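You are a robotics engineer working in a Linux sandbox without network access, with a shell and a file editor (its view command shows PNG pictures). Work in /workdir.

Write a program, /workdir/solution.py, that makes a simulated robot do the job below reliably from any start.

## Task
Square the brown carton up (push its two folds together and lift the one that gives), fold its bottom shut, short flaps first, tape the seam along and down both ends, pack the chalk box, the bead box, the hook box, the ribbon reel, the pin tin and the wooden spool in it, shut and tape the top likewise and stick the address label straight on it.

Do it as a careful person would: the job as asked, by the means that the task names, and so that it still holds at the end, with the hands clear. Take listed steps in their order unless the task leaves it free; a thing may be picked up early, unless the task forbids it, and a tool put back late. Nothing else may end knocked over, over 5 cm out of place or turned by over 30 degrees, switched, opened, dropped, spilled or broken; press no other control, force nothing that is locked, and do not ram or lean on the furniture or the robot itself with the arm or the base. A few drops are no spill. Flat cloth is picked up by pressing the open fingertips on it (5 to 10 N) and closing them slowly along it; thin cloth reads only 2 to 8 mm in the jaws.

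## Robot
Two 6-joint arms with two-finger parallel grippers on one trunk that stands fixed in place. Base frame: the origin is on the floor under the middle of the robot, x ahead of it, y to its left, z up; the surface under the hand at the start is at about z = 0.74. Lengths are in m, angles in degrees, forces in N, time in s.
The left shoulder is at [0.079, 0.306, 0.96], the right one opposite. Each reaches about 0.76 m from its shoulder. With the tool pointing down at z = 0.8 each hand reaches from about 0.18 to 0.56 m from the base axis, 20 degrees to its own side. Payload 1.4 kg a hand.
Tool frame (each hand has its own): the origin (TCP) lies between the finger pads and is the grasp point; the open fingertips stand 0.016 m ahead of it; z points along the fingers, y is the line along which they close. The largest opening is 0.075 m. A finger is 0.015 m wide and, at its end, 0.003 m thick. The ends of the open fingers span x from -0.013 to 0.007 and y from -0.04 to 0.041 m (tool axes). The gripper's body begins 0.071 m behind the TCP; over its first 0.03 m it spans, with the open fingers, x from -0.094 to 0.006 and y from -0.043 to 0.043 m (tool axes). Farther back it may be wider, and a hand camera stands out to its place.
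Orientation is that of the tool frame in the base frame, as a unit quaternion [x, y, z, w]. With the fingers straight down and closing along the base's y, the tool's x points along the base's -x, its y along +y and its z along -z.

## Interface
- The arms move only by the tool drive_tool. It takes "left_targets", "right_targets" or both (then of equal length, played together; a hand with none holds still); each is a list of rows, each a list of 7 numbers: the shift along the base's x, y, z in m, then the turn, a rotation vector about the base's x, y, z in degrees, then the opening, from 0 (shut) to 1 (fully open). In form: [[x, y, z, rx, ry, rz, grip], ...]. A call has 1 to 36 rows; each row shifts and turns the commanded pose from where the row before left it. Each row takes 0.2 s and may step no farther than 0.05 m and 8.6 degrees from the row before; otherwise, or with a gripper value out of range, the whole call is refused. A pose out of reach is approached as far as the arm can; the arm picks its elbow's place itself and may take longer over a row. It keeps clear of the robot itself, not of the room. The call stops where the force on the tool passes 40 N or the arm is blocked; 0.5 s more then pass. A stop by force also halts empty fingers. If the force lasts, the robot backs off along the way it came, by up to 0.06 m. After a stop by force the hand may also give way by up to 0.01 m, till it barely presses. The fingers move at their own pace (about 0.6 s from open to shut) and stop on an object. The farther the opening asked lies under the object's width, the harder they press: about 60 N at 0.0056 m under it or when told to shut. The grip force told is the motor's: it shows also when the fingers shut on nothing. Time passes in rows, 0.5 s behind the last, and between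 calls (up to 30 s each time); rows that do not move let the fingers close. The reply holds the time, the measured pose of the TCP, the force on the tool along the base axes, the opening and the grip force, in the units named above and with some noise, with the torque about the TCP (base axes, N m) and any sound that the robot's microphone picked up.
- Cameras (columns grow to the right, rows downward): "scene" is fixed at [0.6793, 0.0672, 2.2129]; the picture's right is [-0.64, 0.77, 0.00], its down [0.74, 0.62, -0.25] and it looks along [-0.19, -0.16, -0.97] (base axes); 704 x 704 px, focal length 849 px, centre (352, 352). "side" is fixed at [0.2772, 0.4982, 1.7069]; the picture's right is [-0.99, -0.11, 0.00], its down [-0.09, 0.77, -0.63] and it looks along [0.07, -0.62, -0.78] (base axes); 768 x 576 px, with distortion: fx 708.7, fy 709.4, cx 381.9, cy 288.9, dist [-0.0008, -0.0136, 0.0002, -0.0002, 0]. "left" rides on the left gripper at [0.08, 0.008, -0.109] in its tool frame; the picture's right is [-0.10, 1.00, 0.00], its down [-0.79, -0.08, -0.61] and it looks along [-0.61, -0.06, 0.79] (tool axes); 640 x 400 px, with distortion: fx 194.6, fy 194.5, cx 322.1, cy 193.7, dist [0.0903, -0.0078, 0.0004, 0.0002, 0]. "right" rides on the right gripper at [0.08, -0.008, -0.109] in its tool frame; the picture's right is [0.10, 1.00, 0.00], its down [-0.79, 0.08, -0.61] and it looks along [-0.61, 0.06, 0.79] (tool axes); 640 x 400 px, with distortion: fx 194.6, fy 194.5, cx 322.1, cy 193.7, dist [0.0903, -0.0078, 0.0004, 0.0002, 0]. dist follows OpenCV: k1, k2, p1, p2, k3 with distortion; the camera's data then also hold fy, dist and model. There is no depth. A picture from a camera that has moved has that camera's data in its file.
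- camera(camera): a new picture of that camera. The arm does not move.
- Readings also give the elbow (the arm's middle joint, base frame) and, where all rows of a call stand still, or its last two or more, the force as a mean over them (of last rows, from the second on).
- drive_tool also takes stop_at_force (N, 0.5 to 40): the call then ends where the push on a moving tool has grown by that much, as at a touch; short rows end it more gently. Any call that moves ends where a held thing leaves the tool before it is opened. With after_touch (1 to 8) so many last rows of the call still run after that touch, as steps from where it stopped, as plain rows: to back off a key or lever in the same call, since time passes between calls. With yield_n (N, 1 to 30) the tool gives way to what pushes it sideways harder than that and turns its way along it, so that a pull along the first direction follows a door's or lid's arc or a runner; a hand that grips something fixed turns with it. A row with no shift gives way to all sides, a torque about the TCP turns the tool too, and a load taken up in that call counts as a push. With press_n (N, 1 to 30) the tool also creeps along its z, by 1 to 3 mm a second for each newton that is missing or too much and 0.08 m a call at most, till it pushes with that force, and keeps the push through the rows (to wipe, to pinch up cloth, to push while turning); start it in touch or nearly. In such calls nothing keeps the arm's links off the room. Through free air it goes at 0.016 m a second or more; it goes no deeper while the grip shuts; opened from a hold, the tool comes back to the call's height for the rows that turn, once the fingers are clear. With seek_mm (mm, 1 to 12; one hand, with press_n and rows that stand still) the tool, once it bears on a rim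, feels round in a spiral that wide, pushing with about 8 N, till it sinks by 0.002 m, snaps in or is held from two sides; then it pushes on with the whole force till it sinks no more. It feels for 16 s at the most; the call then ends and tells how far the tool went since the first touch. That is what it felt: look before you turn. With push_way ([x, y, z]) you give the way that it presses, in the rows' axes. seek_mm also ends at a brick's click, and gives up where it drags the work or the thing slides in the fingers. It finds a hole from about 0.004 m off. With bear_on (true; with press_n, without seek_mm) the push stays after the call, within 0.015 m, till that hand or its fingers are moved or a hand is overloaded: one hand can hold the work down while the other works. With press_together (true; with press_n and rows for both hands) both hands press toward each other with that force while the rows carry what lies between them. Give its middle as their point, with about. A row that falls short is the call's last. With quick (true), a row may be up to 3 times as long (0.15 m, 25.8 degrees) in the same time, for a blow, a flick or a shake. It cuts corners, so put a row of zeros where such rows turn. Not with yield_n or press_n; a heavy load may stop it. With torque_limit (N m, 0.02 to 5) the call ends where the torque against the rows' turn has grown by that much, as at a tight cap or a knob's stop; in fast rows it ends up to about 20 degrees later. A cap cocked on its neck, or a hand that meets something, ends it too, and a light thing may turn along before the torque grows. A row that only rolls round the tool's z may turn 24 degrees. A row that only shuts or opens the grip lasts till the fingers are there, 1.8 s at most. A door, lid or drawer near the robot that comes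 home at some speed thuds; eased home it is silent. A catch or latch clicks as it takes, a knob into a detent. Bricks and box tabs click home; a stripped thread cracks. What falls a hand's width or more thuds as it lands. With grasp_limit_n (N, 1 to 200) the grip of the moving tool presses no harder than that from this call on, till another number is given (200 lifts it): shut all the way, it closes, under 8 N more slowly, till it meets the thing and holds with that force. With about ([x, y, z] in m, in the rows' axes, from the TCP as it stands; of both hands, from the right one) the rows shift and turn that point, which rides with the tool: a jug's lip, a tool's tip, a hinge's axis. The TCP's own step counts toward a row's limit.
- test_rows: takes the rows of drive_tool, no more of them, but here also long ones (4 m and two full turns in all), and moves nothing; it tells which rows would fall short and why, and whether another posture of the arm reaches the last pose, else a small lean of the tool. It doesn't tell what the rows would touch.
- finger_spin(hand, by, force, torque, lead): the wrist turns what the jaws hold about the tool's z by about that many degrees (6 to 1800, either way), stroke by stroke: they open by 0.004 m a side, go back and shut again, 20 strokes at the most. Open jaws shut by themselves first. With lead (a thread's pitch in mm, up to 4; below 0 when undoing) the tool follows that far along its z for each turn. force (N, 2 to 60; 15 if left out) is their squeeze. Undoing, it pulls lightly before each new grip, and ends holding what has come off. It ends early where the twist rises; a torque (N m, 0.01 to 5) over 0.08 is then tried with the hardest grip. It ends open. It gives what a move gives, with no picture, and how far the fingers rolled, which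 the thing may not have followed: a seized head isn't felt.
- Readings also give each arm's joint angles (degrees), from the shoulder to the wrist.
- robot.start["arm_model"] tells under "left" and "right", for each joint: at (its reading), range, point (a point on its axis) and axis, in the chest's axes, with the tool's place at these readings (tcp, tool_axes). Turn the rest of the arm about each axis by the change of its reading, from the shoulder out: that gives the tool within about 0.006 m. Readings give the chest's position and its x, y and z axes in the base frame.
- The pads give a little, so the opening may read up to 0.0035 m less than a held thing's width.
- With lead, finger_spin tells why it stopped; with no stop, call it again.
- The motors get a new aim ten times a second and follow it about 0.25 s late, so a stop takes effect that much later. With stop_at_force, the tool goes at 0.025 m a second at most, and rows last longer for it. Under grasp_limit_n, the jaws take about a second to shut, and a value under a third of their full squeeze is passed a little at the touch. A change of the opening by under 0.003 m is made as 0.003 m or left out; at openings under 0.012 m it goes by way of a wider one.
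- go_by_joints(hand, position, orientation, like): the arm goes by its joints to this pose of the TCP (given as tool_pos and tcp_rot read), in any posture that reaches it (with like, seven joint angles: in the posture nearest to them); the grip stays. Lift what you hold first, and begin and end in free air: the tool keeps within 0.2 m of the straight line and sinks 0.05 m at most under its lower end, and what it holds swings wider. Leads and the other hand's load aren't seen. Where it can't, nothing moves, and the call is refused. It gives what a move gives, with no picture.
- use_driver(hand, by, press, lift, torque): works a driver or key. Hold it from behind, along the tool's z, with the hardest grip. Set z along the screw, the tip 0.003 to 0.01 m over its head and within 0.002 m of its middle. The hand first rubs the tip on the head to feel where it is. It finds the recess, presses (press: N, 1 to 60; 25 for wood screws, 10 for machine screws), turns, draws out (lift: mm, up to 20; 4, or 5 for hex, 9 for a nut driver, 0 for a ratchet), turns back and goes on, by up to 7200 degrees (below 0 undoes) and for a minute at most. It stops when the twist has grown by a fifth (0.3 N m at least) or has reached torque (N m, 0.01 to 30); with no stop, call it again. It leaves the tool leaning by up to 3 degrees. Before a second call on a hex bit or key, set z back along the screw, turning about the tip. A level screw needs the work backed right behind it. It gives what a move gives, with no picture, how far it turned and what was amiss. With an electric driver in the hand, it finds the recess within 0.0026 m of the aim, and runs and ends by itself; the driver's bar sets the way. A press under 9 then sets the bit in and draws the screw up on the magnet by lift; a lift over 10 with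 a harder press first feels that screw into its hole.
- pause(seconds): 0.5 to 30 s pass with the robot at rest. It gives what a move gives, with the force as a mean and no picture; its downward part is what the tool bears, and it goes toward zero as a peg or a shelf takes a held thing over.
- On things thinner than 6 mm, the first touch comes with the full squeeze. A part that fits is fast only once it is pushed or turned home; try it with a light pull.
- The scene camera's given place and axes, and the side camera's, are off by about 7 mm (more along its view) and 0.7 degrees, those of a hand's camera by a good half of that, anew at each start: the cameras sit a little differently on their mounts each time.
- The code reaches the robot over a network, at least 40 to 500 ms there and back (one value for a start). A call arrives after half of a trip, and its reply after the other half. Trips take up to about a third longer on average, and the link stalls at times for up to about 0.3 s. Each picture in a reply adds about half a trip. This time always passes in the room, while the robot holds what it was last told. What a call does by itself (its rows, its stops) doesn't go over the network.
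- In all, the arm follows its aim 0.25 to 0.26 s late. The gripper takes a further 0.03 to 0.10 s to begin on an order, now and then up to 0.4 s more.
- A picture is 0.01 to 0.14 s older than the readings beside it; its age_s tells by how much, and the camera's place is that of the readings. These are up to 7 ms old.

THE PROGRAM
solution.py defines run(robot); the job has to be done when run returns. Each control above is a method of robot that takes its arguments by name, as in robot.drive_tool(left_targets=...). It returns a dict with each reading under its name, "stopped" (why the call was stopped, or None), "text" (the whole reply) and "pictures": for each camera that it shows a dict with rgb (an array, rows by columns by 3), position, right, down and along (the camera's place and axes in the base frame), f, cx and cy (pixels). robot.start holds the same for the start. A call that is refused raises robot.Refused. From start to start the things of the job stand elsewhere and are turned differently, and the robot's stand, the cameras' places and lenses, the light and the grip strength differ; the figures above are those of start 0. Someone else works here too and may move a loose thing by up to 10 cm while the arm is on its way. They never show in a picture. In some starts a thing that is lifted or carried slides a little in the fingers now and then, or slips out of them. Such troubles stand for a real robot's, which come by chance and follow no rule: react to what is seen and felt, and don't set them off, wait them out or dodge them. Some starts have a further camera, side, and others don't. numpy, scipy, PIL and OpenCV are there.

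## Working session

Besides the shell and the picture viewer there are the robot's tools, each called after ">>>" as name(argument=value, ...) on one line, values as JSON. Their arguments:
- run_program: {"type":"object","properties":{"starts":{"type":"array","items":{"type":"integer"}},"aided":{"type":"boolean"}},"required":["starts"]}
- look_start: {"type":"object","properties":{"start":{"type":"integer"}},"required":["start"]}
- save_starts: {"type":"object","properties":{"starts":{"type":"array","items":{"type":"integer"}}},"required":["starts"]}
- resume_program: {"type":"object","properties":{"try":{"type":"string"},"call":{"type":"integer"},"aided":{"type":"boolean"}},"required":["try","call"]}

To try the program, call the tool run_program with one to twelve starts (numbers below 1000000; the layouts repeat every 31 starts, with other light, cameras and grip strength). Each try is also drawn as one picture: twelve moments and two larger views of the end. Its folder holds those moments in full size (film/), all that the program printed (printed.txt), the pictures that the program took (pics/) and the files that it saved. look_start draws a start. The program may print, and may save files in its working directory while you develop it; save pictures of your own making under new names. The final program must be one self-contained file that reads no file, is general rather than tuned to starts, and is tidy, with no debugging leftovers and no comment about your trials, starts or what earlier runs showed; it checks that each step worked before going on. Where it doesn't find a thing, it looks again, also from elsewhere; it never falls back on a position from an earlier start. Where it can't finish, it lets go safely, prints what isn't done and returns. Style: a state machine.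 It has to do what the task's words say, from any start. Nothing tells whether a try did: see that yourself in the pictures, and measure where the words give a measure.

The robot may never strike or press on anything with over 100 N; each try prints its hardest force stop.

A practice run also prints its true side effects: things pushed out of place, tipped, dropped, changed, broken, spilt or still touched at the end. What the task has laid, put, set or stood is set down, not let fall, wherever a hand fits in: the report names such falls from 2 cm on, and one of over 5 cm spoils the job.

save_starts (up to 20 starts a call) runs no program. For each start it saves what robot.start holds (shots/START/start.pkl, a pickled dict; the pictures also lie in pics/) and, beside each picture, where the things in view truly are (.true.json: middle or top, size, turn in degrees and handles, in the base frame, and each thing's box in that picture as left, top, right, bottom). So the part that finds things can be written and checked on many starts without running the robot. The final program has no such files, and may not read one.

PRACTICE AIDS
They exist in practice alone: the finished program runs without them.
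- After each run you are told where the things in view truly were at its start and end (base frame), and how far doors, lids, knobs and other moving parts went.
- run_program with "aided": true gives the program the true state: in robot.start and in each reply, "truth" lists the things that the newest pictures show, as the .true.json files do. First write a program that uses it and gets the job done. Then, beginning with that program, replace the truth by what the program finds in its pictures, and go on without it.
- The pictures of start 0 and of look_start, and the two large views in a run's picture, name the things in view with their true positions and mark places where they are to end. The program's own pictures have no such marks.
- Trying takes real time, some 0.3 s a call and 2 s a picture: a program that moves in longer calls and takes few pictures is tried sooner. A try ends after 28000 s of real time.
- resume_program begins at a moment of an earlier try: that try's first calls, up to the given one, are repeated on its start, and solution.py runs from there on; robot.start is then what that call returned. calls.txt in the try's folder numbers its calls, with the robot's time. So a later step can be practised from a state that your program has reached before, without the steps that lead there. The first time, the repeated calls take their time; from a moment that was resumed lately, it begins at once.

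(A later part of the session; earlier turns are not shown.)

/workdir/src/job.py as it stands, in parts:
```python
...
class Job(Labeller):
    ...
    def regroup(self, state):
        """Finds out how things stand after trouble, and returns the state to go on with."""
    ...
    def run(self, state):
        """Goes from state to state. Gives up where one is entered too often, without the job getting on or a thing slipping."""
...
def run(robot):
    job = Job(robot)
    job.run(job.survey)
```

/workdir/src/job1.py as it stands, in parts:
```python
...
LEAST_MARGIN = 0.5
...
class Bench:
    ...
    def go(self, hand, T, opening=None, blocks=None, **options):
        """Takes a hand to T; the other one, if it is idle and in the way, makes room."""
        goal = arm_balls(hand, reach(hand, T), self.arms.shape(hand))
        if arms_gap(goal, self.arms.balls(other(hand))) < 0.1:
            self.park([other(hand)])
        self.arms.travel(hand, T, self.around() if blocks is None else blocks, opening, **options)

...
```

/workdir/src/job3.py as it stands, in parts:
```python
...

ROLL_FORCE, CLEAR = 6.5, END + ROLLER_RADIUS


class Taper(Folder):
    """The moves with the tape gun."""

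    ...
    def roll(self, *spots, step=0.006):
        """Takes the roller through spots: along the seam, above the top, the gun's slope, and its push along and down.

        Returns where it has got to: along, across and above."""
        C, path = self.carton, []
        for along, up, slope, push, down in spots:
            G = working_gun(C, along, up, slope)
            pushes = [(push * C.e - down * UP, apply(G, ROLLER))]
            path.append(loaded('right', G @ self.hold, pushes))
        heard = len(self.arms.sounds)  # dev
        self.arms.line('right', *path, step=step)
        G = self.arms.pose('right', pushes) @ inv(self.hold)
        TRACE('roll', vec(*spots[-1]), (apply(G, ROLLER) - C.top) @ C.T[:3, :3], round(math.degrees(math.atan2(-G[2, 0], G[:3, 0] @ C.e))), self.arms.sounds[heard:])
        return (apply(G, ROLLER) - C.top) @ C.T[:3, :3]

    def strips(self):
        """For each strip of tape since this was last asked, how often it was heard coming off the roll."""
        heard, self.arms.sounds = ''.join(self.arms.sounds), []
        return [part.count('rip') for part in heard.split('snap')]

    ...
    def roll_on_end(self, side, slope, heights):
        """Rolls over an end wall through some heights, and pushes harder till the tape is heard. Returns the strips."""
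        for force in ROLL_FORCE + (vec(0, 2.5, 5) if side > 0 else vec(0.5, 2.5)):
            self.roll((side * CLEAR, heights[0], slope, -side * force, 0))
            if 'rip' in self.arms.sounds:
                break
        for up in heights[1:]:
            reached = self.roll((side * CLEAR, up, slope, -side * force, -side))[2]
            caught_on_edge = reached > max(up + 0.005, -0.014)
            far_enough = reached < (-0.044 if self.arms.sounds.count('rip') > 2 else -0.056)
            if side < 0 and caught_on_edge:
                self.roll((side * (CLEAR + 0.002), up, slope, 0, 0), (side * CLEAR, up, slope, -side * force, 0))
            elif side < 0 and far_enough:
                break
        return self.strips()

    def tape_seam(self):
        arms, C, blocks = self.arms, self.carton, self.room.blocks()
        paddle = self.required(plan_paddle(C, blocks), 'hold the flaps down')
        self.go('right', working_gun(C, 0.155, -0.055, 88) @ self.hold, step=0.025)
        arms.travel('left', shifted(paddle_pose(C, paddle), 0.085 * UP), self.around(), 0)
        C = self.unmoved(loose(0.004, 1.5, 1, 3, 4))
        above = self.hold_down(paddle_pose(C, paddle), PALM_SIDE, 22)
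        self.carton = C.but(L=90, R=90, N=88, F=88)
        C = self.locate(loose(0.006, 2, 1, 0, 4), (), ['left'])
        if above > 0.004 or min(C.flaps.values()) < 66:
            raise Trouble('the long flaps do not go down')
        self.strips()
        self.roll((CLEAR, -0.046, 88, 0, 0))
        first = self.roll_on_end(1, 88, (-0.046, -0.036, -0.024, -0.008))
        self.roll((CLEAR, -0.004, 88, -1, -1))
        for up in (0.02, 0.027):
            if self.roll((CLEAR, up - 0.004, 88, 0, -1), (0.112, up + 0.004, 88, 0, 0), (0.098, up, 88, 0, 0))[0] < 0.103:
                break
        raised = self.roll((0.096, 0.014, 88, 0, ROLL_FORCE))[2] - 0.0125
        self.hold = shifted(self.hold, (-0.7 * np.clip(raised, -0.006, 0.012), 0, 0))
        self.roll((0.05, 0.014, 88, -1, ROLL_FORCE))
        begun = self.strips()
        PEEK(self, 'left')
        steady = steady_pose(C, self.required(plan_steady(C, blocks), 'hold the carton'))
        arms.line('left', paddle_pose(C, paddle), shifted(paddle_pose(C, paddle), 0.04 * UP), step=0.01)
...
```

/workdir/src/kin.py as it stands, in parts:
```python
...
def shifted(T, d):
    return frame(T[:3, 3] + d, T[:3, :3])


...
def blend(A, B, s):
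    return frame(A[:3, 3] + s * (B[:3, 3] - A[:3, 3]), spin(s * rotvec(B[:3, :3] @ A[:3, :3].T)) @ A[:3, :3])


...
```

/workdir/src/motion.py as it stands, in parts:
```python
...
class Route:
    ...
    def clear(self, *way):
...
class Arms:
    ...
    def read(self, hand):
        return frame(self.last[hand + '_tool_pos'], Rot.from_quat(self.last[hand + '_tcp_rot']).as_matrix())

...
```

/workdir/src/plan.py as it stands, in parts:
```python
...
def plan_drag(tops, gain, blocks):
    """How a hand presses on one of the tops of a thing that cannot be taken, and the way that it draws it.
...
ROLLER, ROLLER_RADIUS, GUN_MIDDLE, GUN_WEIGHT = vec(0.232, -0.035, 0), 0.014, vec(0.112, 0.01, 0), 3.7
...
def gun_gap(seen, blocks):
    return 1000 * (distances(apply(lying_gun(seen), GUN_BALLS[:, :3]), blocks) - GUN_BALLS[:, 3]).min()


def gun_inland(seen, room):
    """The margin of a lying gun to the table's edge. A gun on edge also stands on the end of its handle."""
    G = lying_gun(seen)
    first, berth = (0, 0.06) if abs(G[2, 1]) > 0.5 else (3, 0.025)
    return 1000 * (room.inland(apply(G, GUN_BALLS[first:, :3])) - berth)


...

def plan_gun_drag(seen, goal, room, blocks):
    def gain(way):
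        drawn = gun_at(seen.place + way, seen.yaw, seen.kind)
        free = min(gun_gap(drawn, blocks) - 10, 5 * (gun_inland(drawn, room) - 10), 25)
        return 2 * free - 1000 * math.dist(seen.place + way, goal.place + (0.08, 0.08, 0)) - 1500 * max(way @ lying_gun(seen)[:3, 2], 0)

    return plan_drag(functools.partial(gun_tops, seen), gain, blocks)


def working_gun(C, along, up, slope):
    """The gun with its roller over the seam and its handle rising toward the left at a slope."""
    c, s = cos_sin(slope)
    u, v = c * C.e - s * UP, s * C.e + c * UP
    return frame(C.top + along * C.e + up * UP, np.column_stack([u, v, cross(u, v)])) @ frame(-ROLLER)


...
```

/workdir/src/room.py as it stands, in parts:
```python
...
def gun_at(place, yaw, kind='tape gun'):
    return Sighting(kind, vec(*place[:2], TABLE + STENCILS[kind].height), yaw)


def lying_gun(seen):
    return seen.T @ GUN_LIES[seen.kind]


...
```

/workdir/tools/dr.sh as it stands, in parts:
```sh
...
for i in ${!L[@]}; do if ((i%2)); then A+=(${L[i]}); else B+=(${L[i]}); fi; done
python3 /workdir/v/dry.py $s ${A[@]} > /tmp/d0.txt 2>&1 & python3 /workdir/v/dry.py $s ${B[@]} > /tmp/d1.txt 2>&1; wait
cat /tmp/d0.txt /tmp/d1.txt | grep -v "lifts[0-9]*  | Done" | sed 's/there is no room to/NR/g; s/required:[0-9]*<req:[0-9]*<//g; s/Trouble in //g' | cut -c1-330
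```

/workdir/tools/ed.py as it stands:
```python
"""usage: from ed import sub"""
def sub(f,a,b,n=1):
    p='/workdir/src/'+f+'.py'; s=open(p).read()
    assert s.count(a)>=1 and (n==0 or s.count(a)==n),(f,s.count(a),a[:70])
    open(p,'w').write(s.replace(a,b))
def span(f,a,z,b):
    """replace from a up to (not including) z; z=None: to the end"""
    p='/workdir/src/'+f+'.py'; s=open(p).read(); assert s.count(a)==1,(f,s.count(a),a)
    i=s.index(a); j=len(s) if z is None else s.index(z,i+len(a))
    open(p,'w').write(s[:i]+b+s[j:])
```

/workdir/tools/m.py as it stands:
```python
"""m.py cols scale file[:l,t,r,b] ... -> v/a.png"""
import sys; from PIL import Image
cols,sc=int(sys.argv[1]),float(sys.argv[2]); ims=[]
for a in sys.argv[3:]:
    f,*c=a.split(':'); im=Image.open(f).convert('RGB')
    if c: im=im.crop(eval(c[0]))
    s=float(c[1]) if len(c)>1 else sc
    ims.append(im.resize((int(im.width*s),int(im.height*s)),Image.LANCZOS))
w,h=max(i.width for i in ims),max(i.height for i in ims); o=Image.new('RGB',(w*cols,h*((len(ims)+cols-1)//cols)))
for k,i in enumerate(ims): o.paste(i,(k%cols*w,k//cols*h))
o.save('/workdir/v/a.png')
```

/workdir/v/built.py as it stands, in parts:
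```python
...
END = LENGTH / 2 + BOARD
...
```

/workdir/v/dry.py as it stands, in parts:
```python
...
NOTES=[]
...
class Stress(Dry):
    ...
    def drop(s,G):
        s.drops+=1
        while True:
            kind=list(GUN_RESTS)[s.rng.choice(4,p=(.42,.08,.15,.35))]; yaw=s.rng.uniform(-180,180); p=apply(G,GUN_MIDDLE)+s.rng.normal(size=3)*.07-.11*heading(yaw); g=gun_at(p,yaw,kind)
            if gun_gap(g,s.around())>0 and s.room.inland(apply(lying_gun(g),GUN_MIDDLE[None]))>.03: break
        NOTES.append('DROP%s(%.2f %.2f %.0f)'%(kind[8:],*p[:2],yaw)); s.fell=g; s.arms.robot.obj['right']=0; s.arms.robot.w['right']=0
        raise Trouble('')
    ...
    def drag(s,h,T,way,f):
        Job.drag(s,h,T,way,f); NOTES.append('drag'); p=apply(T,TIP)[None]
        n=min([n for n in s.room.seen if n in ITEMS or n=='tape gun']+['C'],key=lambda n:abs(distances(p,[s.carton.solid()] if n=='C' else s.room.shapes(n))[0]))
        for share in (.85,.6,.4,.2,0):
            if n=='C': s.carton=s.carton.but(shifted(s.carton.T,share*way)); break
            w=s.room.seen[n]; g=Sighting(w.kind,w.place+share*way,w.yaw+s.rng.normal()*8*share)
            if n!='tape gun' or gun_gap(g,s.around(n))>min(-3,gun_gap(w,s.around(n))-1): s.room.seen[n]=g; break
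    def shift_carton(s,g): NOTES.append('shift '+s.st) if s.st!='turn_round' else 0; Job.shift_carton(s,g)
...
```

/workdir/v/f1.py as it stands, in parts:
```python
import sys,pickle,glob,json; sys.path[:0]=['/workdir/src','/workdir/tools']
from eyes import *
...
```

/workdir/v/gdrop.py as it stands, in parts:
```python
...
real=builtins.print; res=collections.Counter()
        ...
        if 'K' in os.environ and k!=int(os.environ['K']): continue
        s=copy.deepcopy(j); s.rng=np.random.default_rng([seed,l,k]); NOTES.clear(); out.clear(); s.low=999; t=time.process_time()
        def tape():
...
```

```bash
cd /workdir && cat > v/e1.py <<'EOF'
import sys; sys.path.insert(0,'/workdir/tools')
from ed import *
sub('job3','''ROLL_FORCE, CLEAR = 6.5, END + ROLLER_RADIUS
''','''ROLL_FORCE, CLEAR = 6.5, END + ROLLER_RADIUS
# The tries at making the tape stick to the first and to the last end wall: a step across the seam, and a force.
END_PRESSES = {1: [(0, 6.5), (0, 9), (0, 11.5), (0.009, 10), (-0.018, 10), (0.009, 11.5)],
               -1: [(0, 7), (0, 9), (0.009, 9), (-0.018, 9), (0.009, 9)]}
''')
sub('job3','''            G = working_gun(C, along, up, slope)
            pushes''','''            G = shifted(working_gun(C, along, up, slope), self.across * C.f)
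            pushes''')
span('job3','''        """Rolls over an end wall''','''            self.roll((side * CLEAR, heights[0]''','''        """Rolls over an end wall through some heights, once the tape is heard to stick. Returns the strips."""
        for step, force in END_PRESSES[side]:
            self.across += step
''')
sub('job3','''        self.go('right', working_gun(C, 0.155, -0.055, 88) @ self.hold, step=0.025)
''','''        self.across = 0.005
        self.go('right', working_gun(C, 0.155, -0.055, 88) @ self.hold, step=0.025)
''')
sub('job3','''        self.roll((CLEAR, -0.004, 88, -1, -1))
''','''        self.roll((CLEAR, -0.004, 88, -1, -1))
        self.across -= 0.0025
''')
EOF
python3 v/e1.py; sed -n 1,40p src/job1.py; cat /tmp/g0.txt /tmp/g1.txt
```

```text
from eyes import *


# ---------------------------------------------------------------- keeping track of things

SURE = {'flat carton': 0.35, 'rod block': 0.45, 'sheet': 0.55, 'label': 0.72, 'tape gun': 0.7}
LEAST_MARGIN = 0.5


def loose(place=0.008, yaw=3.0, skew=0.0, short=0.0, long=0.0, tilt=0.0):
    """How far the carton's pose and shape may be from what is thought."""
    return vec(place, place, 0.002 * tilt, tilt, tilt, yaw, skew, short, short, long, long) + 1e-6


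def agree(a, b):
    """Whether two sightings are of a thing that lies the same way in the same place."""
    return math.dist(a.place[:2], b.place[:2]) < 0.016 and abs(a.yaw - b.yaw) < 12 and alike(a.kind, b.kind)


def likelihood(seen):
    return seen.score - 0.08 * (seen.kind in LEANING)


class Bench:
    """What the robot knows of the bench and the carton, and how it finds that out."""

    def __init__(self, robot):
        self.arms = Arms(robot)
        self.eyes = Eyes(robot, self.arms)
        self.room = Room()
        self.carton = self.hold = self.gun_place = self.held = self.label = None
        self.slippery, self.bumps, self.fallen, self.packed = [], [], set(), {}
        self.least = LEAST_MARGIN

    def required(self, plan, what):
        """The option of a plan that has margin enough. Each time that one has not, a little less is asked for."""
        margin, option = plan
        if margin < self.least:
            self.least = max(self.least - 2.5, -9)
            raise Trouble('there is no room to ' + what)
0 0 GAVE UP low 999 cpu 6 DROP on its roller(0.46 -0.41 -86) shift take_gun
0 1 GAVE UP low 999 cpu 4 DROP(0.40 -0.34 -49) shift take_gun
0 2 GAVE UP low 999 cpu 3 DROP on its roller(0.43 -0.45 -102)
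0 3 GAVE UP low 999 cpu 11 DROP upside down(0.34 -0.63 55) cpu tape 14
0 4 GAVE UP low 999 cpu 5 DROP(0.41 -0.45 -83) cpu tape 24
0 5 GAVE UP low 291 cpu 4 DROP(0.59 -0.74 129) cpu tape 30 drag
2 0 GAVE UP low 167 cpu 5 DROP on its roll(0.56 -0.58 147) drag drag shift take_gun drag drag shift take_gun drag drag drag drag shift take_gun drag drag drag drag drag drag drag drag drag drag drag drag drag shift take_gun drag
2 1 GAVE UP low 220 cpu 3 DROP(0.67 -0.49 83) drag shift take_gun drag
2 2 GAVE UP low 267 cpu 6 DROP on its roll(0.68 -0.52 93) drag shift take_gun drag drag drag drag drag drag drag drag drag drag drag drag drag drag drag drag drag drag drag drag drag drag drag drag
2 3 GAVE UP low 999 cpu 5 DROP upside down(0.54 -0.38 -43) cpu tape 14 shift take_gun
2 4 GAVE UP low 999 cpu 3 DROP on its roller(0.45 -0.45 21) cpu tape 19
2 5 GAVE UP low 999 cpu 47 DROP upside down(0.52 -0.51 44) cpu tape 22
4 0 GAVE UP low 999 cpu 8 DROP upside down(0.63 -0.47 152) shift take_gun
4 1 GAVE UP low 999 cpu 7 DROP on its roller(0.50 -0.44 52)
4 2 GAVE UP low 999 cpu 1 DROP(0.40 -0.67 60) cpu tape 15
4 3 GAVE UP low 999 cpu 3 DROP(0.61 -0.33 -136) cpu tape 16
4 4 GAVE UP low 999 cpu 3 DROP upside down(0.42 -0.48 8) cpu tape 19
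4 5 GAVE UP low 999 cpu 1 DROP(0.52 -0.61 73) cpu tape 22
6 0 GAVE UP low 209 cpu 6 DROP(0.60 -0.32 -90) shift take_gun drag
6 1 GAVE UP low 179 cpu 5 DROP upside down(0.66 -0.28 -97) shift take_gun drag drag
6 2 GAVE UP low 999 cpu 44 DROP upside down(0.39 -0.37 -16)
6 3 GAVE UP low 167 cpu 17 DROP upside down(0.70 -0.48 175) cpu tape 55 drag shift take_gun drag
6 4 GAVE UP low 999 cpu 20 DROP upside down(0.49 -0.46 -31) cpu tape 72
6 5 GAVE UP low 999 cpu 19 DROP on its roll(0.51 -0.54 -2) cpu tape 92
8 0 GAVE UP low 181 cpu 5 DROP upside down(0.67 -0.41 -117) drag drag
8 1 GAVE UP low 176 cpu 3 DROP on its roller(0.75 -0.52 158) drag shift take_gun drag drag drag drag drag drag drag drag drag drag drag drag drag drag drag drag drag drag drag drag drag drag drag drag
8 2 GAVE UP low 999 cpu 8 DROP on its roller(0.55 -0.52 57) drag
8 3 GAVE UP low 291 cpu 32 DROP upside down(0.61 -0.44 -48) cpu tape 16 drag shift take_gun
8 4 GAVE UP low 159 cpu 3 DROP(0.74 -0.54 -144) cpu tape 48 drag drag drag
8 5 GAVE UP low 999 cpu 3 DROP(0.44 -0.47 3) cpu tape 51
10 0 GAVE UP low 999 cpu 4 DROP on its roller(0.48 -0.51 62)
10 1 GAVE UP low 999 cpu 8 DROP upside down(0.52 -0.67 108)
10 2 GAVE UP low 999 cpu 2 DROP(0.48 -0.57 56) cpu tape 12
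10 3 GAVE UP low 999 cpu 2 DROP on its roll(0.46 -0.47 48) cpu tape 14
10 4 GAVE UP low 261 cpu 6 DROP upside down(0.55 -0.63 74) cpu tape 16 drag
10 5 GAVE UP low 999 cpu 2 DROP on its roll(0.44 -0.50 -91) cpu tape 22
12 0 GAVE UP low 223 cpu 2 DROP on its roll(0.61 -0.49 -167) drag
12 1 GAVE UP low 272 cpu 6 DROP upside down(0.65 -0.60 159) drag
12 2 GAVE UP low 999 cpu 4 DROP on its roll(0.47 -0.63 81) shift take_gun drag
12 3 GAVE UP low 999 cpu 7 DROP on its roller(0.54 -0.49 66)
12 4 GAVE UP low 999 cpu 5 DROP upside down(0.43 -0.53 18) cpu tape 19
12 5 GAVE UP low 999 cpu 4 DROP(0.40 -0.39 -21) cpu tape 24
14 0 GAVE UP low 999 cpu 2 DROP(0.50 -0.56 127)
14 1 GAVE UP low 999 cpu 3 DROP(0.37 -0.59 67)
14 2 GAVE UP low 999 cpu 5 DROP(0.63 -0.53 167)
14 3 GAVE UP low 999 cpu 3 DROP on its roller(0.40 -0.35 -77) shift take_gun
14 4 GAVE UP low 168 cpu 2 DROP on its roller(0.72 -0.60 155) cpu tape 13 drag drag drag drag drag drag drag drag drag drag
14 5 GAVE UP low 999 cpu 5 DROP upside down(0.55 -0.43 -138) cpu tape 15
16 0 GAVE UP low 999 cpu 3 DROP upside down(0.38 -0.36 -32)
16 1 GAVE UP low 999 cpu 3 DROP on its roll(0.26 -0.24 -31) shift take_gun drag
16 2 GAVE UP low 999 cpu 3 DROP(0.53 -0.44 -23)
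16 3 GAVE UP low 999 cpu 3 DROP on its roll(0.46 -0.42 14)
16 4 GAVE UP low 212 cpu 5 DROP upside down(0.66 -0.43 178) cpu tape 13 shift take_gun drag
16 5 GAVE UP low 166 cpu 3 DROP on its roller(0.57 -0.58 88) cpu tape 17 shift take_gun drag shift take_gun drag
18 0 GAVE UP low 999 cpu 11 DROP(0.30 -0.39 -51)
18 1 GAVE UP low 999 cpu 70 DROP upside down(0.43 -0.36 -20)
18 2 GAVE UP low 233 cpu 21 DROP upside down(0.66 -0.47 -156) cpu tape 80 drag
18 3 GAVE UP low 999 cpu 3 DROP(0.45 -0.56 66) cpu tape 101
18 4 GAVE UP low 999 cpu 3 DROP(0.52 -0.41 -164) cpu tape 104
18 5 GAVE UP low 999 cpu 4 DROP(0.45 -0.42 -43) cpu tape 107
20 0 GAVE UP low 999 cpu 2 DROP on its roll(0.53 -0.44 -125)
20 1 GAVE UP low 999 cpu 2 DROP on its roller(0.41 -0.61 -10)
20 2 GAVE UP low 999 cpu 3 DROP(0.60 -0.60 142)
20 3 GAVE UP low 343 cpu 4 DROP(0.59 -0.62 93) drag
20 4 GAVE UP low 999 cpu 7 DROP upside down(0.61 -0.33 -116)
20 5 GAVE UP low 999 cpu 2 DROP(0.50 -0.49 -137) cpu tape 18
22 0 GAVE UP low 999 cpu 2 DROP upside down(0.41 -0.45 -82)
22 1 GAVE UP low 999 cpu 2 DROP(0.43 -0.41 -54)
22 2 GAVE UP low 999 cpu 3 DROP upside down(0.48 -0.48 -4)
22 3 GAVE UP low 999 cpu 4 DROP(0.59 -0.44 -78)
22 4 GAVE UP low 999 cpu 2 DROP on its roll(0.47 -0.51 38)
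1 0 GAVE UP low 999 cpu 2 DROP on its roller(0.53 -0.51 3)
1 1 GAVE UP low 999 cpu 2 DROP on its roller(0.46 -0.47 33)
1 2 GAVE UP low 999 cpu 5 DROP(0.55 -0.43 -11)
1 3 GAVE UP low 145 cpu 5 DROP upside down(0.69 -0.42 -130) drag drag
1 4 GAVE UP low 121 cpu 3 DROP on its roller(0.68 -0.62 138) cpu tape 15 shift take_gun drag shift take_gun drag drag
1 5 GAVE UP low 137 cpu 8 DROP(0.71 -0.49 -144) cpu tape 18 drag drag drag drag drag
3 0 GAVE UP low 999 cpu 6 DROP(0.38 0.00 -16)
3 1 GAVE UP low 244 cpu 13 DROP on its roller(0.71 -0.12 -107) shift take_gun drag drag drag drag drag
3 2 GAVE UP low 325 cpu 8 DROP(0.65 -0.30 88) cpu tape 20 shift take_gun drag drag drag drag drag drag drag drag drag drag drag drag drag
3 3 GAVE UP low 313 cpu 6 DROP upside down(0.62 -0.39 78) cpu tape 28 shift take_gun drag shift take_gun drag
3 4 GAVE UP low 999 cpu 76 DROP upside down(0.52 -0.04 -32) cpu tape 34
3 5 GAVE UP low 999 cpu 6 DROP upside down(0.43 -0.35 -36) cpu tape 109 shift take_gun
5 0 GAVE UP low 290 cpu 7 DROP upside down(0.65 -0.59 133) drag
5 1 GAVE UP low 293 cpu 3 DROP(0.62 -0.34 -107) shift take_gun drag
5 2 GAVE UP low 279 cpu 4 DROP(0.62 -0.42 -109) drag
5 3 GAVE UP low 320 cpu 3 DROP upside down(0.59 -0.42 -65) cpu tape 14 drag shift take_gun
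5 4 GAVE UP low 235 cpu 4 DROP(0.65 -0.58 148) cpu tape 17 drag
5 5 GAVE UP low 999 cpu 3 DROP(0.61 -0.41 -138) cpu tape 22
7 0 GAVE UP low 999 cpu 10 DROP upside down(0.47 -0.49 -1)
7 1 GAVE UP low 383 cpu 3 DROP(0.65 -0.40 -22) drag drag
7 2 GAVE UP low 314 cpu 5 DROP(0.79 -0.42 -179) cpu tape 13 shift take_gun drag drag
7 3 GAVE UP low 290 cpu 8 DROP upside down(0.64 -0.57 120) cpu tape 18 shift take_gun drag
7 4 GAVE UP low 999 cpu 5 DROP upside down(0.35 -0.42 -51) cpu tape 26
7 5 GAVE UP low 413 cpu 4 DROP(0.60 -0.41 -29) cpu tape 31 drag
9 0 GAVE UP low 999 cpu 5 DROP upside down(0.35 -0.39 -9)
9 1 GAVE UP low 999 cpu 2 DROP(0.59 -0.41 -143)
9 2 GAVE UP low 999 cpu 4 DROP upside down(0.47 -0.50 -39)
9 3 GAVE UP low 173 cpu 6 DROP upside down(0.57 -0.61 91) shift take_gun drag
9 4 GAVE UP low 237 cpu 21 DROP upside down(0.63 -0.35 -85) cpu tape 17 shift take_gun drag
9 5 GAVE UP low 187 cpu 2 DROP(0.57 -0.63 81) cpu tape 38 drag drag
11 0 GAVE UP low 999 cpu 4 DROP(0.44 0.03 -19)
11 1 GAVE UP low 203 cpu 3 DROP(0.72 -0.44 108) shift take_gun drag drag
11 2 GAVE UP low 159 cpu 15 DROP upside down(0.74 -0.45 -171) drag drag drag shift take_gun drag drag
11 3 GAVE UP low 213 cpu 4 DROP(0.67 -0.25 -106) cpu tape 22 shift take_gun drag drag
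11 4 GAVE UP low 999 cpu 12 DROP on its roll(0.46 -0.41 12) cpu tape 27
11 5 GAVE UP low 194 cpu 5 DROP on its roller(0.76 -0.36 -160) cpu tape 38 drag shift take_gun drag drag drag drag drag drag drag drag drag drag drag drag drag shift take_gun drag drag drag drag drag drag drag drag drag drag
13 0 GAVE UP low 999 cpu 11 DROP upside down(0.54 -0.37 -101)
13 1 GAVE UP low 999 cpu 4 DROP upside down(0.43 -0.34 -50) shift take_gun
13 2 GAVE UP low 999 cpu 4 DROP(0.29 -0.47 23) cpu tape 15
13 3 GAVE UP low 999 cpu 26 DROP upside down(0.35 -0.51 -13) cpu tape 18
13 4 GAVE UP low 330 cpu 9 DROP upside down(0.73 -0.62 136) cpu tape 45 drag drag
13 5 GAVE UP low 340 cpu 6 DROP(0.71 -0.53 153) cpu tape 53 shift take_gun drag
15 0 GAVE UP low 999 cpu 3 DROP(0.40 -0.65 60)
15 1 GAVE UP low 999 cpu 3 DROP upside down(0.41 -0.46 -87) shift take_gun
15 2 GAVE UP low 999 cpu 4 DROP upside down(0.22 -0.59 -12)
15 3 GAVE UP low 999 cpu 4 DROP upside down(0.38 -0.46 -69)
15 4 GAVE UP low 999 cpu 3 DROP(0.27 -0.60 36) cpu tape 13
15 5 GAVE UP low 999 cpu 2 DROP(0.46 -0.53 -138) cpu tape 17
17 0 GAVE UP low 999 cpu 4 DROP on its roller(0.42 -0.47 -24)
17 1 GAVE UP low 250 cpu 5 DROP(0.69 -0.38 -109) drag drag
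17 2 GAVE UP low 999 cpu 59 DROP upside down(0.52 -0.59 7)
17 3 GAVE UP low 999 cpu 4 DROP upside down(0.30 -0.46 5) cpu tape 68
17 4 GAVE UP low 999 cpu 5 DROP(0.54 -0.64 90) cpu tape 72
17 5 GAVE UP low 237 cpu 5 DROP(0.75 -0.60 142) cpu tape 77 drag drag
19 0 GAVE UP low 999 cpu 3 DROP upside down(0.39 -0.41 -24)
19 1 GAVE UP low 999 cpu 3 DROP upside down(0.44 -0.40 -78) shift take_gun
19 2 GAVE UP low 999 cpu 3 DROP(0.44 -0.45 9)
19 3 GAVE UP low 393 cpu 8 DROP(0.63 -0.38 -73) drag shift take_gun
19 4 GAVE UP low 999 cpu 6 DROP upside down(0.64 -0.42 -145) cpu tape 17
19 5 GAVE UP low 999 cpu 3 DROP(0.39 -0.42 -48) cpu tape 24
21 0 GAVE UP low 999 cpu 3 DROP(0.56 -0.48 55)
21 1 GAVE UP low 167 cpu 2 DROP on its roller(0.67 -0.56 -146) drag drag drag drag drag drag drag drag drag drag drag drag drag drag drag drag drag drag drag drag drag drag drag drag drag drag
21 2 GAVE UP low 999 cpu 4 DROP(0.55 -0.58 -20)
```

```bash
cd /workdir && kill -- -$(cat /tmp/bash_jobs.1000/e1c358df9fb0/pid) 2>/dev/null; python3 - <<'EOF'
import sys; sys.path.insert(0,'/workdir/tools')
from ed import *
sub('job1','        self.least = LEAST_MARGIN\n','        self.least, self.across = LEAST_MARGIN, 0.0\n')
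p='/workdir/v/gdrop.py'; s=open(p).read()
s=s[:s.index("        s=copy.deepcopy(j)")]+'''        if os.fork(): os.wait(); continue
        s=j; s.rng=np.random.default_rng([seed,l,k]); NOTES.clear(); out.clear(); s.low=999; t=s.t=time.process_time()
        if 'K' in os.environ: builtins.print=real; dry.V=True
        try: s.drop(blend(lying_gun(s.gun_place),working_gun(s.carton,.15,0,88),min(1,s.rng.uniform(.1,1.2))))
        except Trouble: pass
        try: s.guesses=[s.carton]; s.run(s.regroup(s.tape))
        except (End,Trouble) as e: r=str(e)
        N=[n for n in NOTES if not n.startswith('cpu')]
        real(l,k,r,'low %.0f cpu %.0f n %d'%(s.low,time.process_time()-t,len(N)),' '.join(a[:40 if a[0]=='D' else 5]+('*%d'%n if (n:=len(list(b)))>1 else '') for a,b in itertools.groupby(N))[:200],flush=True); os._exit(0)
'''
open(p,'w').write(s)
EOF
cat > tools/gs.sh <<'EOF'
#!/bin/bash
awk '{n++; if($3=="ok"){ok++; st+=$9; if($5<25) low++}} END{print n" cases, ok "ok", low "low+0", mean steps "st/ok}' $1; awk '$3!="ok" || $5<25' $1 | head -${2:-20} | cut -c1-170
EOF
chmod +x tools/gs.sh; export OMP_NUM_THREADS=1 OPENBLAS_NUM_THREADS=1; timeout 560 python3 v/gdrop.py 1 $(seq 0 23) > /tmp/g0.txt 2>&1; tools/gs.sh /tmp/g0.txt
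```

```text
144 cases, ok 138, low 0, mean steps 4.26087
2 0 GAVE UP low 167 cpu 5 n 27 DROP on its roll(0.56 -0.58 147) drag*2 shift drag*2 shift drag*4 shift drag*13 shift drag
2 2 GAVE UP low 267 cpu 4 n 27 DROP on its roll(0.68 -0.52 93) drag shift drag*24
8 1 GAVE UP low 176 cpu 3 n 27 DROP on its roller(0.75 -0.52 158) drag shift drag*24
11 2 GAVE UP low 159 cpu 8 n 27 DROP upside down(0.74 -0.45 -171) drag*3 shift drag*2 tip drag*3 shift drag*3 shift drag*3 shift drag*7
11 5 GAVE UP low 194 cpu 5 n 27 DROP on its roller(0.76 -0.36 -160) drag shift drag*13 shift drag*10
21 1 GAVE UP low 167 cpu 2 n 27 DROP on its roller(0.67 -0.56 -146) drag*26
```

```bash
cd /workdir && export OMP_NUM_THREADS=1 OPENBLAS_NUM_THREADS=1; for c in "1 21" "2 2" "1 8" "5 11"; do set -- $c; echo "== $c"; K=$1 python3 v/gdrop.py 1 $2 2>&1 | grep -E "drag tape|goal|move gun" | head -9 | cut -c1-120; done
```

```text
== 1 21
    drag tape gun on its roller [ 0.669 -0.556  0.759] -145.703
    drag tape gun on its roller [ 0.603 -0.573  0.759] -144.829
    drag tape gun on its roller [ 0.669 -0.556  0.759] -148.618
    drag tape gun on its roller [ 0.61  -0.59   0.759] -154.417
    drag tape gun on its roller [ 0.669 -0.556  0.759] -156.57
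    drag tape gun on its roller [ 0.62  -0.604  0.759] -148.81
    drag tape gun on its roller [ 0.679 -0.57   0.759] -145.805
    drag tape gun on its roller [ 0.611 -0.57   0.759] -157.664
    drag tape gun on its roller [ 0.677 -0.552  0.759] -170.57
== 2 2
    drag tape gun on its roll [ 0.678 -0.518  0.771] 92.821
    drag tape gun on its roll [ 0.678 -0.45   0.771] 94.455
    drag tape gun on its roll [ 0.678 -0.382  0.771] 91.664
    drag tape gun on its roll [ 0.678 -0.45   0.771] 94.648
    drag tape gun on its roll [ 0.678 -0.382  0.771] 94.163
    drag tape gun on its roll [ 0.678 -0.45   0.771] 90.114
    drag tape gun on its roll [ 0.678 -0.382  0.771] 95.537
    drag tape gun on its roll [ 0.678 -0.45   0.771] 99.582
    drag tape gun on its roll [ 0.661 -0.384  0.771] 89.284
== 1 8
    drag tape gun on its roller [ 0.754 -0.52   0.759] 157.675
    drag tape gun on its roller [ 0.688 -0.502  0.759] 157.475
    drag tape gun on its roller [ 0.629 -0.536  0.759] 164.694
    drag tape gun on its roller [ 0.629 -0.604  0.759] 157.832
    drag tape gun on its roller [ 0.629 -0.536  0.759] 158.761
    drag tape gun on its roller [ 0.629 -0.604  0.759] 150.339
    drag tape gun on its roller [ 0.612 -0.539  0.759] 150.988
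    drag tape gun on its roller [ 0.612 -0.607  0.759] 152.949
    drag tape gun on its roller [ 0.612 -0.539  0.759] 153.654
== 5 11
    drag tape gun on its roller [ 0.76  -0.359  0.759] -159.505
    drag tape gun on its roller [ 0.694 -0.376  0.759] -162.462
    drag tape gun on its roller [ 0.66  -0.435  0.759] -169.251
    drag tape gun on its roller [ 0.726 -0.417  0.759] -161.148
    drag tape gun on its roller [ 0.66  -0.435  0.759] -156.581
    drag tape gun on its roller [ 0.726 -0.417  0.759] -158.32
    drag tape gun on its roller [ 0.66  -0.435  0.759] -162.248
    drag tape gun on its roller [ 0.726 -0.417  0.759] -159.048
    drag tape gun on its roller [ 0.66  -0.435  0.759] -154.88
```

```bash
cd /workdir && export OMP_NUM_THREADS=1 OPENBLAS_NUM_THREADS=1; python3 - <<'EOF'
import sys; sys.path.insert(0,'/workdir/tools')
from ed import *
span('plan','def plan_gun_drag','    return plan_drag(functools.partial(gun_tops','''def plan_gun_drag(seen, goal, room, blocks):
    """How the gun is drawn into the open and nearer to the goal. On edge, it may fall right side up but not upside down."""
    def gain(way):
        drawn, sideways = gun_at(seen.place + way, seen.yaw, seen.kind), way @ lying_gun(seen)[:3, 2]
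        free = min(gun_gap(drawn, blocks) - 10, 5 * (gun_inland(drawn, room) - 10), 25)
        return 2 * free - 1000 * math.dist(drawn.place, goal.place + (0.08, 0.08, 0)) - max(1500 * sideways, 800 * sideways)

''')
p='/workdir/v/dry.py'; s=open(p).read()
a="            if n!='tape gun' or gun_gap"
s=s.replace(a,"            if n=='tape gun' and abs(sw:=way@lying_gun(w)[:3,2])>.045: g=gun_at(g.place-.3*way,g.yaw,'tape gun upside down' if sw>0 else 'tape gun')\n"+a,1)
open(p,'w').write(s)
EOF
timeout 560 python3 v/gdrop.py 1 2 8 11 21 $(seq 24 30) > /tmp/g0.txt 2>&1; tools/gs.sh /tmp/g0.txt
```

```text
66 cases, ok 65, low 0, mean steps 4.46154
2 2 GAVE UP low 329 cpu 5 n 27 DROP on its roll(0.68 -0.52 93) drag shift drag*24
```

```bash
cd /workdir && cat v/seq.py | head -20; ls runs/114_start151/pics | tail -42 | tr '\n' ' '; tail -5 runs/114_start151/calls.txt
```

```text
import sys
for s in sys.argv[2:]:
    L=[l.split() for l in open(f'runs/{sys.argv[1]}_start{s}/calls.txt') if l[0].isdigit()]
    T=[float(l[1]) for l in L]; K=[l[3] for l in L]
    i=0
    while i<len(L):
        j=i
        while j<len(L) and K[j]=='drive_tool': j+=1
        if j-i>=27 : print(s,i+1,j-i,' '.join('%.1f'%(T[k]-T[k-1]) for k in range(i,j))[:230])
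        i=j+1
818_left.json 818_left.png 819_right.json 819_right.png 820_scene.json 820_scene.png 823_scene.json 823_scene.png 824_left.json 824_left.png 825_right.json 825_right.png 828_scene.json 828_scene.png 830_right.json 830_right.png 831_scene.json 831_scene.png 833_right.json 833_right.png 843_scene.json 843_scene.png 845_right.json 845_right.png 848_left.json 848_left.png 860_scene.json 860_scene.png 861_scene.json 861_scene.png 862_left.json 862_left.png 863_right.json 863_right.png 880_scene.json 880_scene.png 881_left.json 881_left.png 882_right.json 882_right.png 883_scene.json 883_scene.png 897 1554.7 s drive_tool
898 1555.8 s drive_tool
899 1556.8 s drive_tool
900 1560.0 s drive_tool
901 1562.5 s drive_tool
```

```bash
cd /workdir && ls runs/114_start151/pics | grep png | tail -36 | head -16 | tr '\n' ' '; python3 v/seq.py 114 151; P=runs/114_start151/pics; F=($(ls $P/*_scene.png | tail -12 | head -6)); echo ${F[@]}; python3 tools/m.py 3 0.7 ${F[@]}
```

```text
741_left.png 742_right.png 753_scene.png 754_left.png 755_right.png 757_right.png 764_scene.png 765_left.png 766_right.png 768_scene.png 769_left.png 808_scene.png 809_left.png 810_right.png 817_scene.png 818_left.png 151 331 37 2.2 2.2 1.2 1.3 1.4 2.0 2.7 1.6 2.5 4.0 3.5 3.5 3.6 4.1 2.6 2.4 3.6 1.1 1.8 1.1 1.0 1.0 1.1 2.0 1.2 1.4 2.8 2.5 2.8 8.1 1.6 2.1 0.8 1.0 1.2 2.7 5.5
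151 739 37 1.9 2.2 1.3 1.2 1.3 2.0 2.7 1.6 2.5 4.2 3.2 3.8 3.7 4.0 2.6 2.3 3.6 1.0 1.9 1.0 1.1 1.0 1.0 2.1 1.2 1.3 2.8 2.4 3.0 8.0 1.9 2.0 0.9 1.0 1.3 2.3 5.6
151 852 50 2.2 1.3 0.8 0.8 0.9 0.8 0.8 0.9 0.8 0.8 0.9 1.6 1.1 1.8 1.0 2.1 1.0 2.0 1.0 1.9 1.0 2.0 1.1 1.8 1.1 1.8 1.0 2.1 1.0 2.3 1.0 1.8 1.0 2.1 1.0 1.9 1.0 1.8 1.1 2.0 1.0 1.9 1.0 1.8 1.3 2.0 1.1 1.0 3.2 2.5
runs/114_start151/pics/768_scene.png runs/114_start151/pics/808_scene.png runs/114_start151/pics/817_scene.png runs/114_start151/pics/820_scene.png runs/114_start151/pics/823_scene.png runs/114_start151/pics/828_scene.png
```

View /workdir/v/a.png

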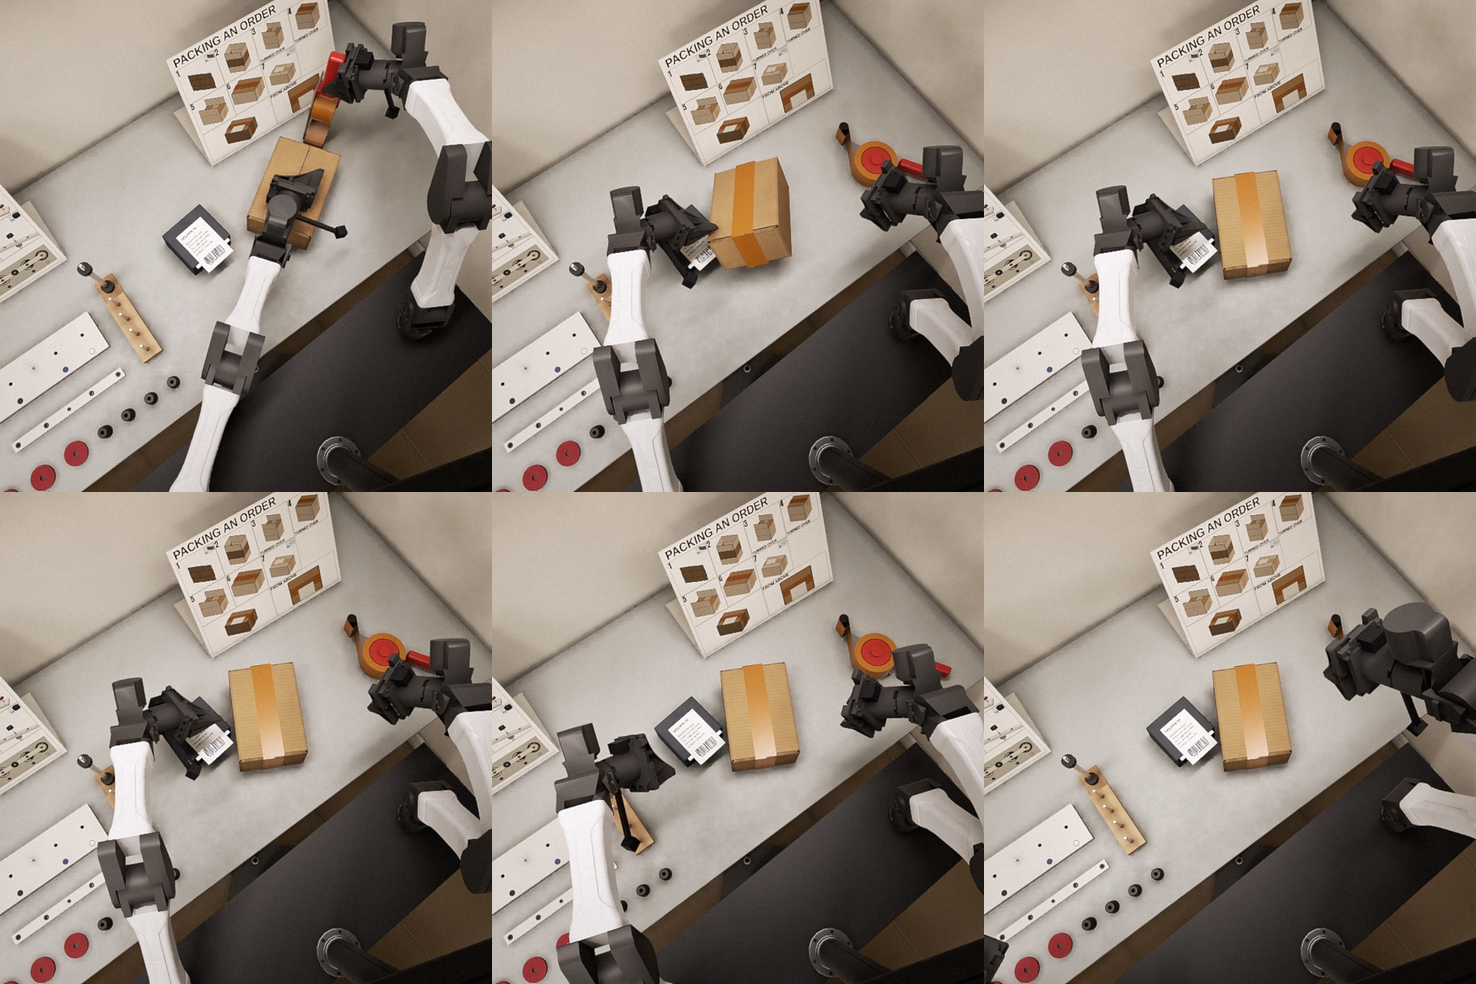

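```bash
cd /workdir && P=runs/114_start151/pics; python3 tools/m.py 2 1.0 $P/809_left.png $P/810_right.png $P/818_left.png $P/819_right.png; sed -n '795,822p' runs/114_start151/calls.txt | tr '\n' ';'; cat src/eyes.py | sed -n '/def watch/,/def /p'; sed -n '/    def locate/,/    def unmoved/p' src/job1.py
```

```text
795 1395.5 s drive_tool;796 1395.6 s camera;797 1401.3 s drive_tool;798 1401.4 s camera;799 1402.4 s camera;800 1408.3 s drive_tool;801 1408.4 s camera;802 1411.7 s drive_tool;803 1412.9 s drive_tool;804 1415.0 s drive_tool;805 1416.6 s drive_tool;806 1418.7 s drive_tool;807 1419.5 s drive_tool;808 1420.6 s drive_tool;809 1421.8 s drive_tool;810 1426.2 s drive_tool;811 1426.4 s camera;812 1432.1 s drive_tool;813 1432.2 s camera;814 1437.5 s drive_tool;815 1442.4 s drive_tool;816 1442.5 s camera;817 1445.1 s drive_tool;818 1445.9 s drive_tool;819 1446.7 s drive_tool;820 1448.4 s drive_tool;821 1449.4 s drive_tool;822 1450.8 s drive_tool;    def watch(self, hand, target, radius, blocks, skip=0, **options):
        """Takes a hand to where both it and the scene camera see a ball; skip leaves out the handiest poses."""
        beside = self.arms.balls(other(hand))

        def margins(T):
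    def locate(self, spread, watchers=HANDS, cameras=(), guesses=()):
        """Fits the carton to the pictures of the scene camera, of some hands that go to look and of other cameras."""
        watchers = [h for h in watchers if self.eyes.watch(h, self.carton.middle, 0.16, self.around())]
        views, guesses = [self.eyes.look(camera) for camera in ('scene', *watchers, *cameras)], guesses or [self.carton]
        fits = [Fit(C, spread, views) for C in guesses]
        if max(fit.support for fit in fits) < 0.6:
            fits += [Fit(roughly(views[0], C), np.maximum(2 * spread, loose(0.015, 6)), views) for C in guesses]
        fit = max(fits, key=lambda f: f.support * f.found ** 0.15)
        if fit.support < 0.4:
            raise Trouble('the carton does not look as it should')
        self.carton = fit.shape
        return self.carton
```

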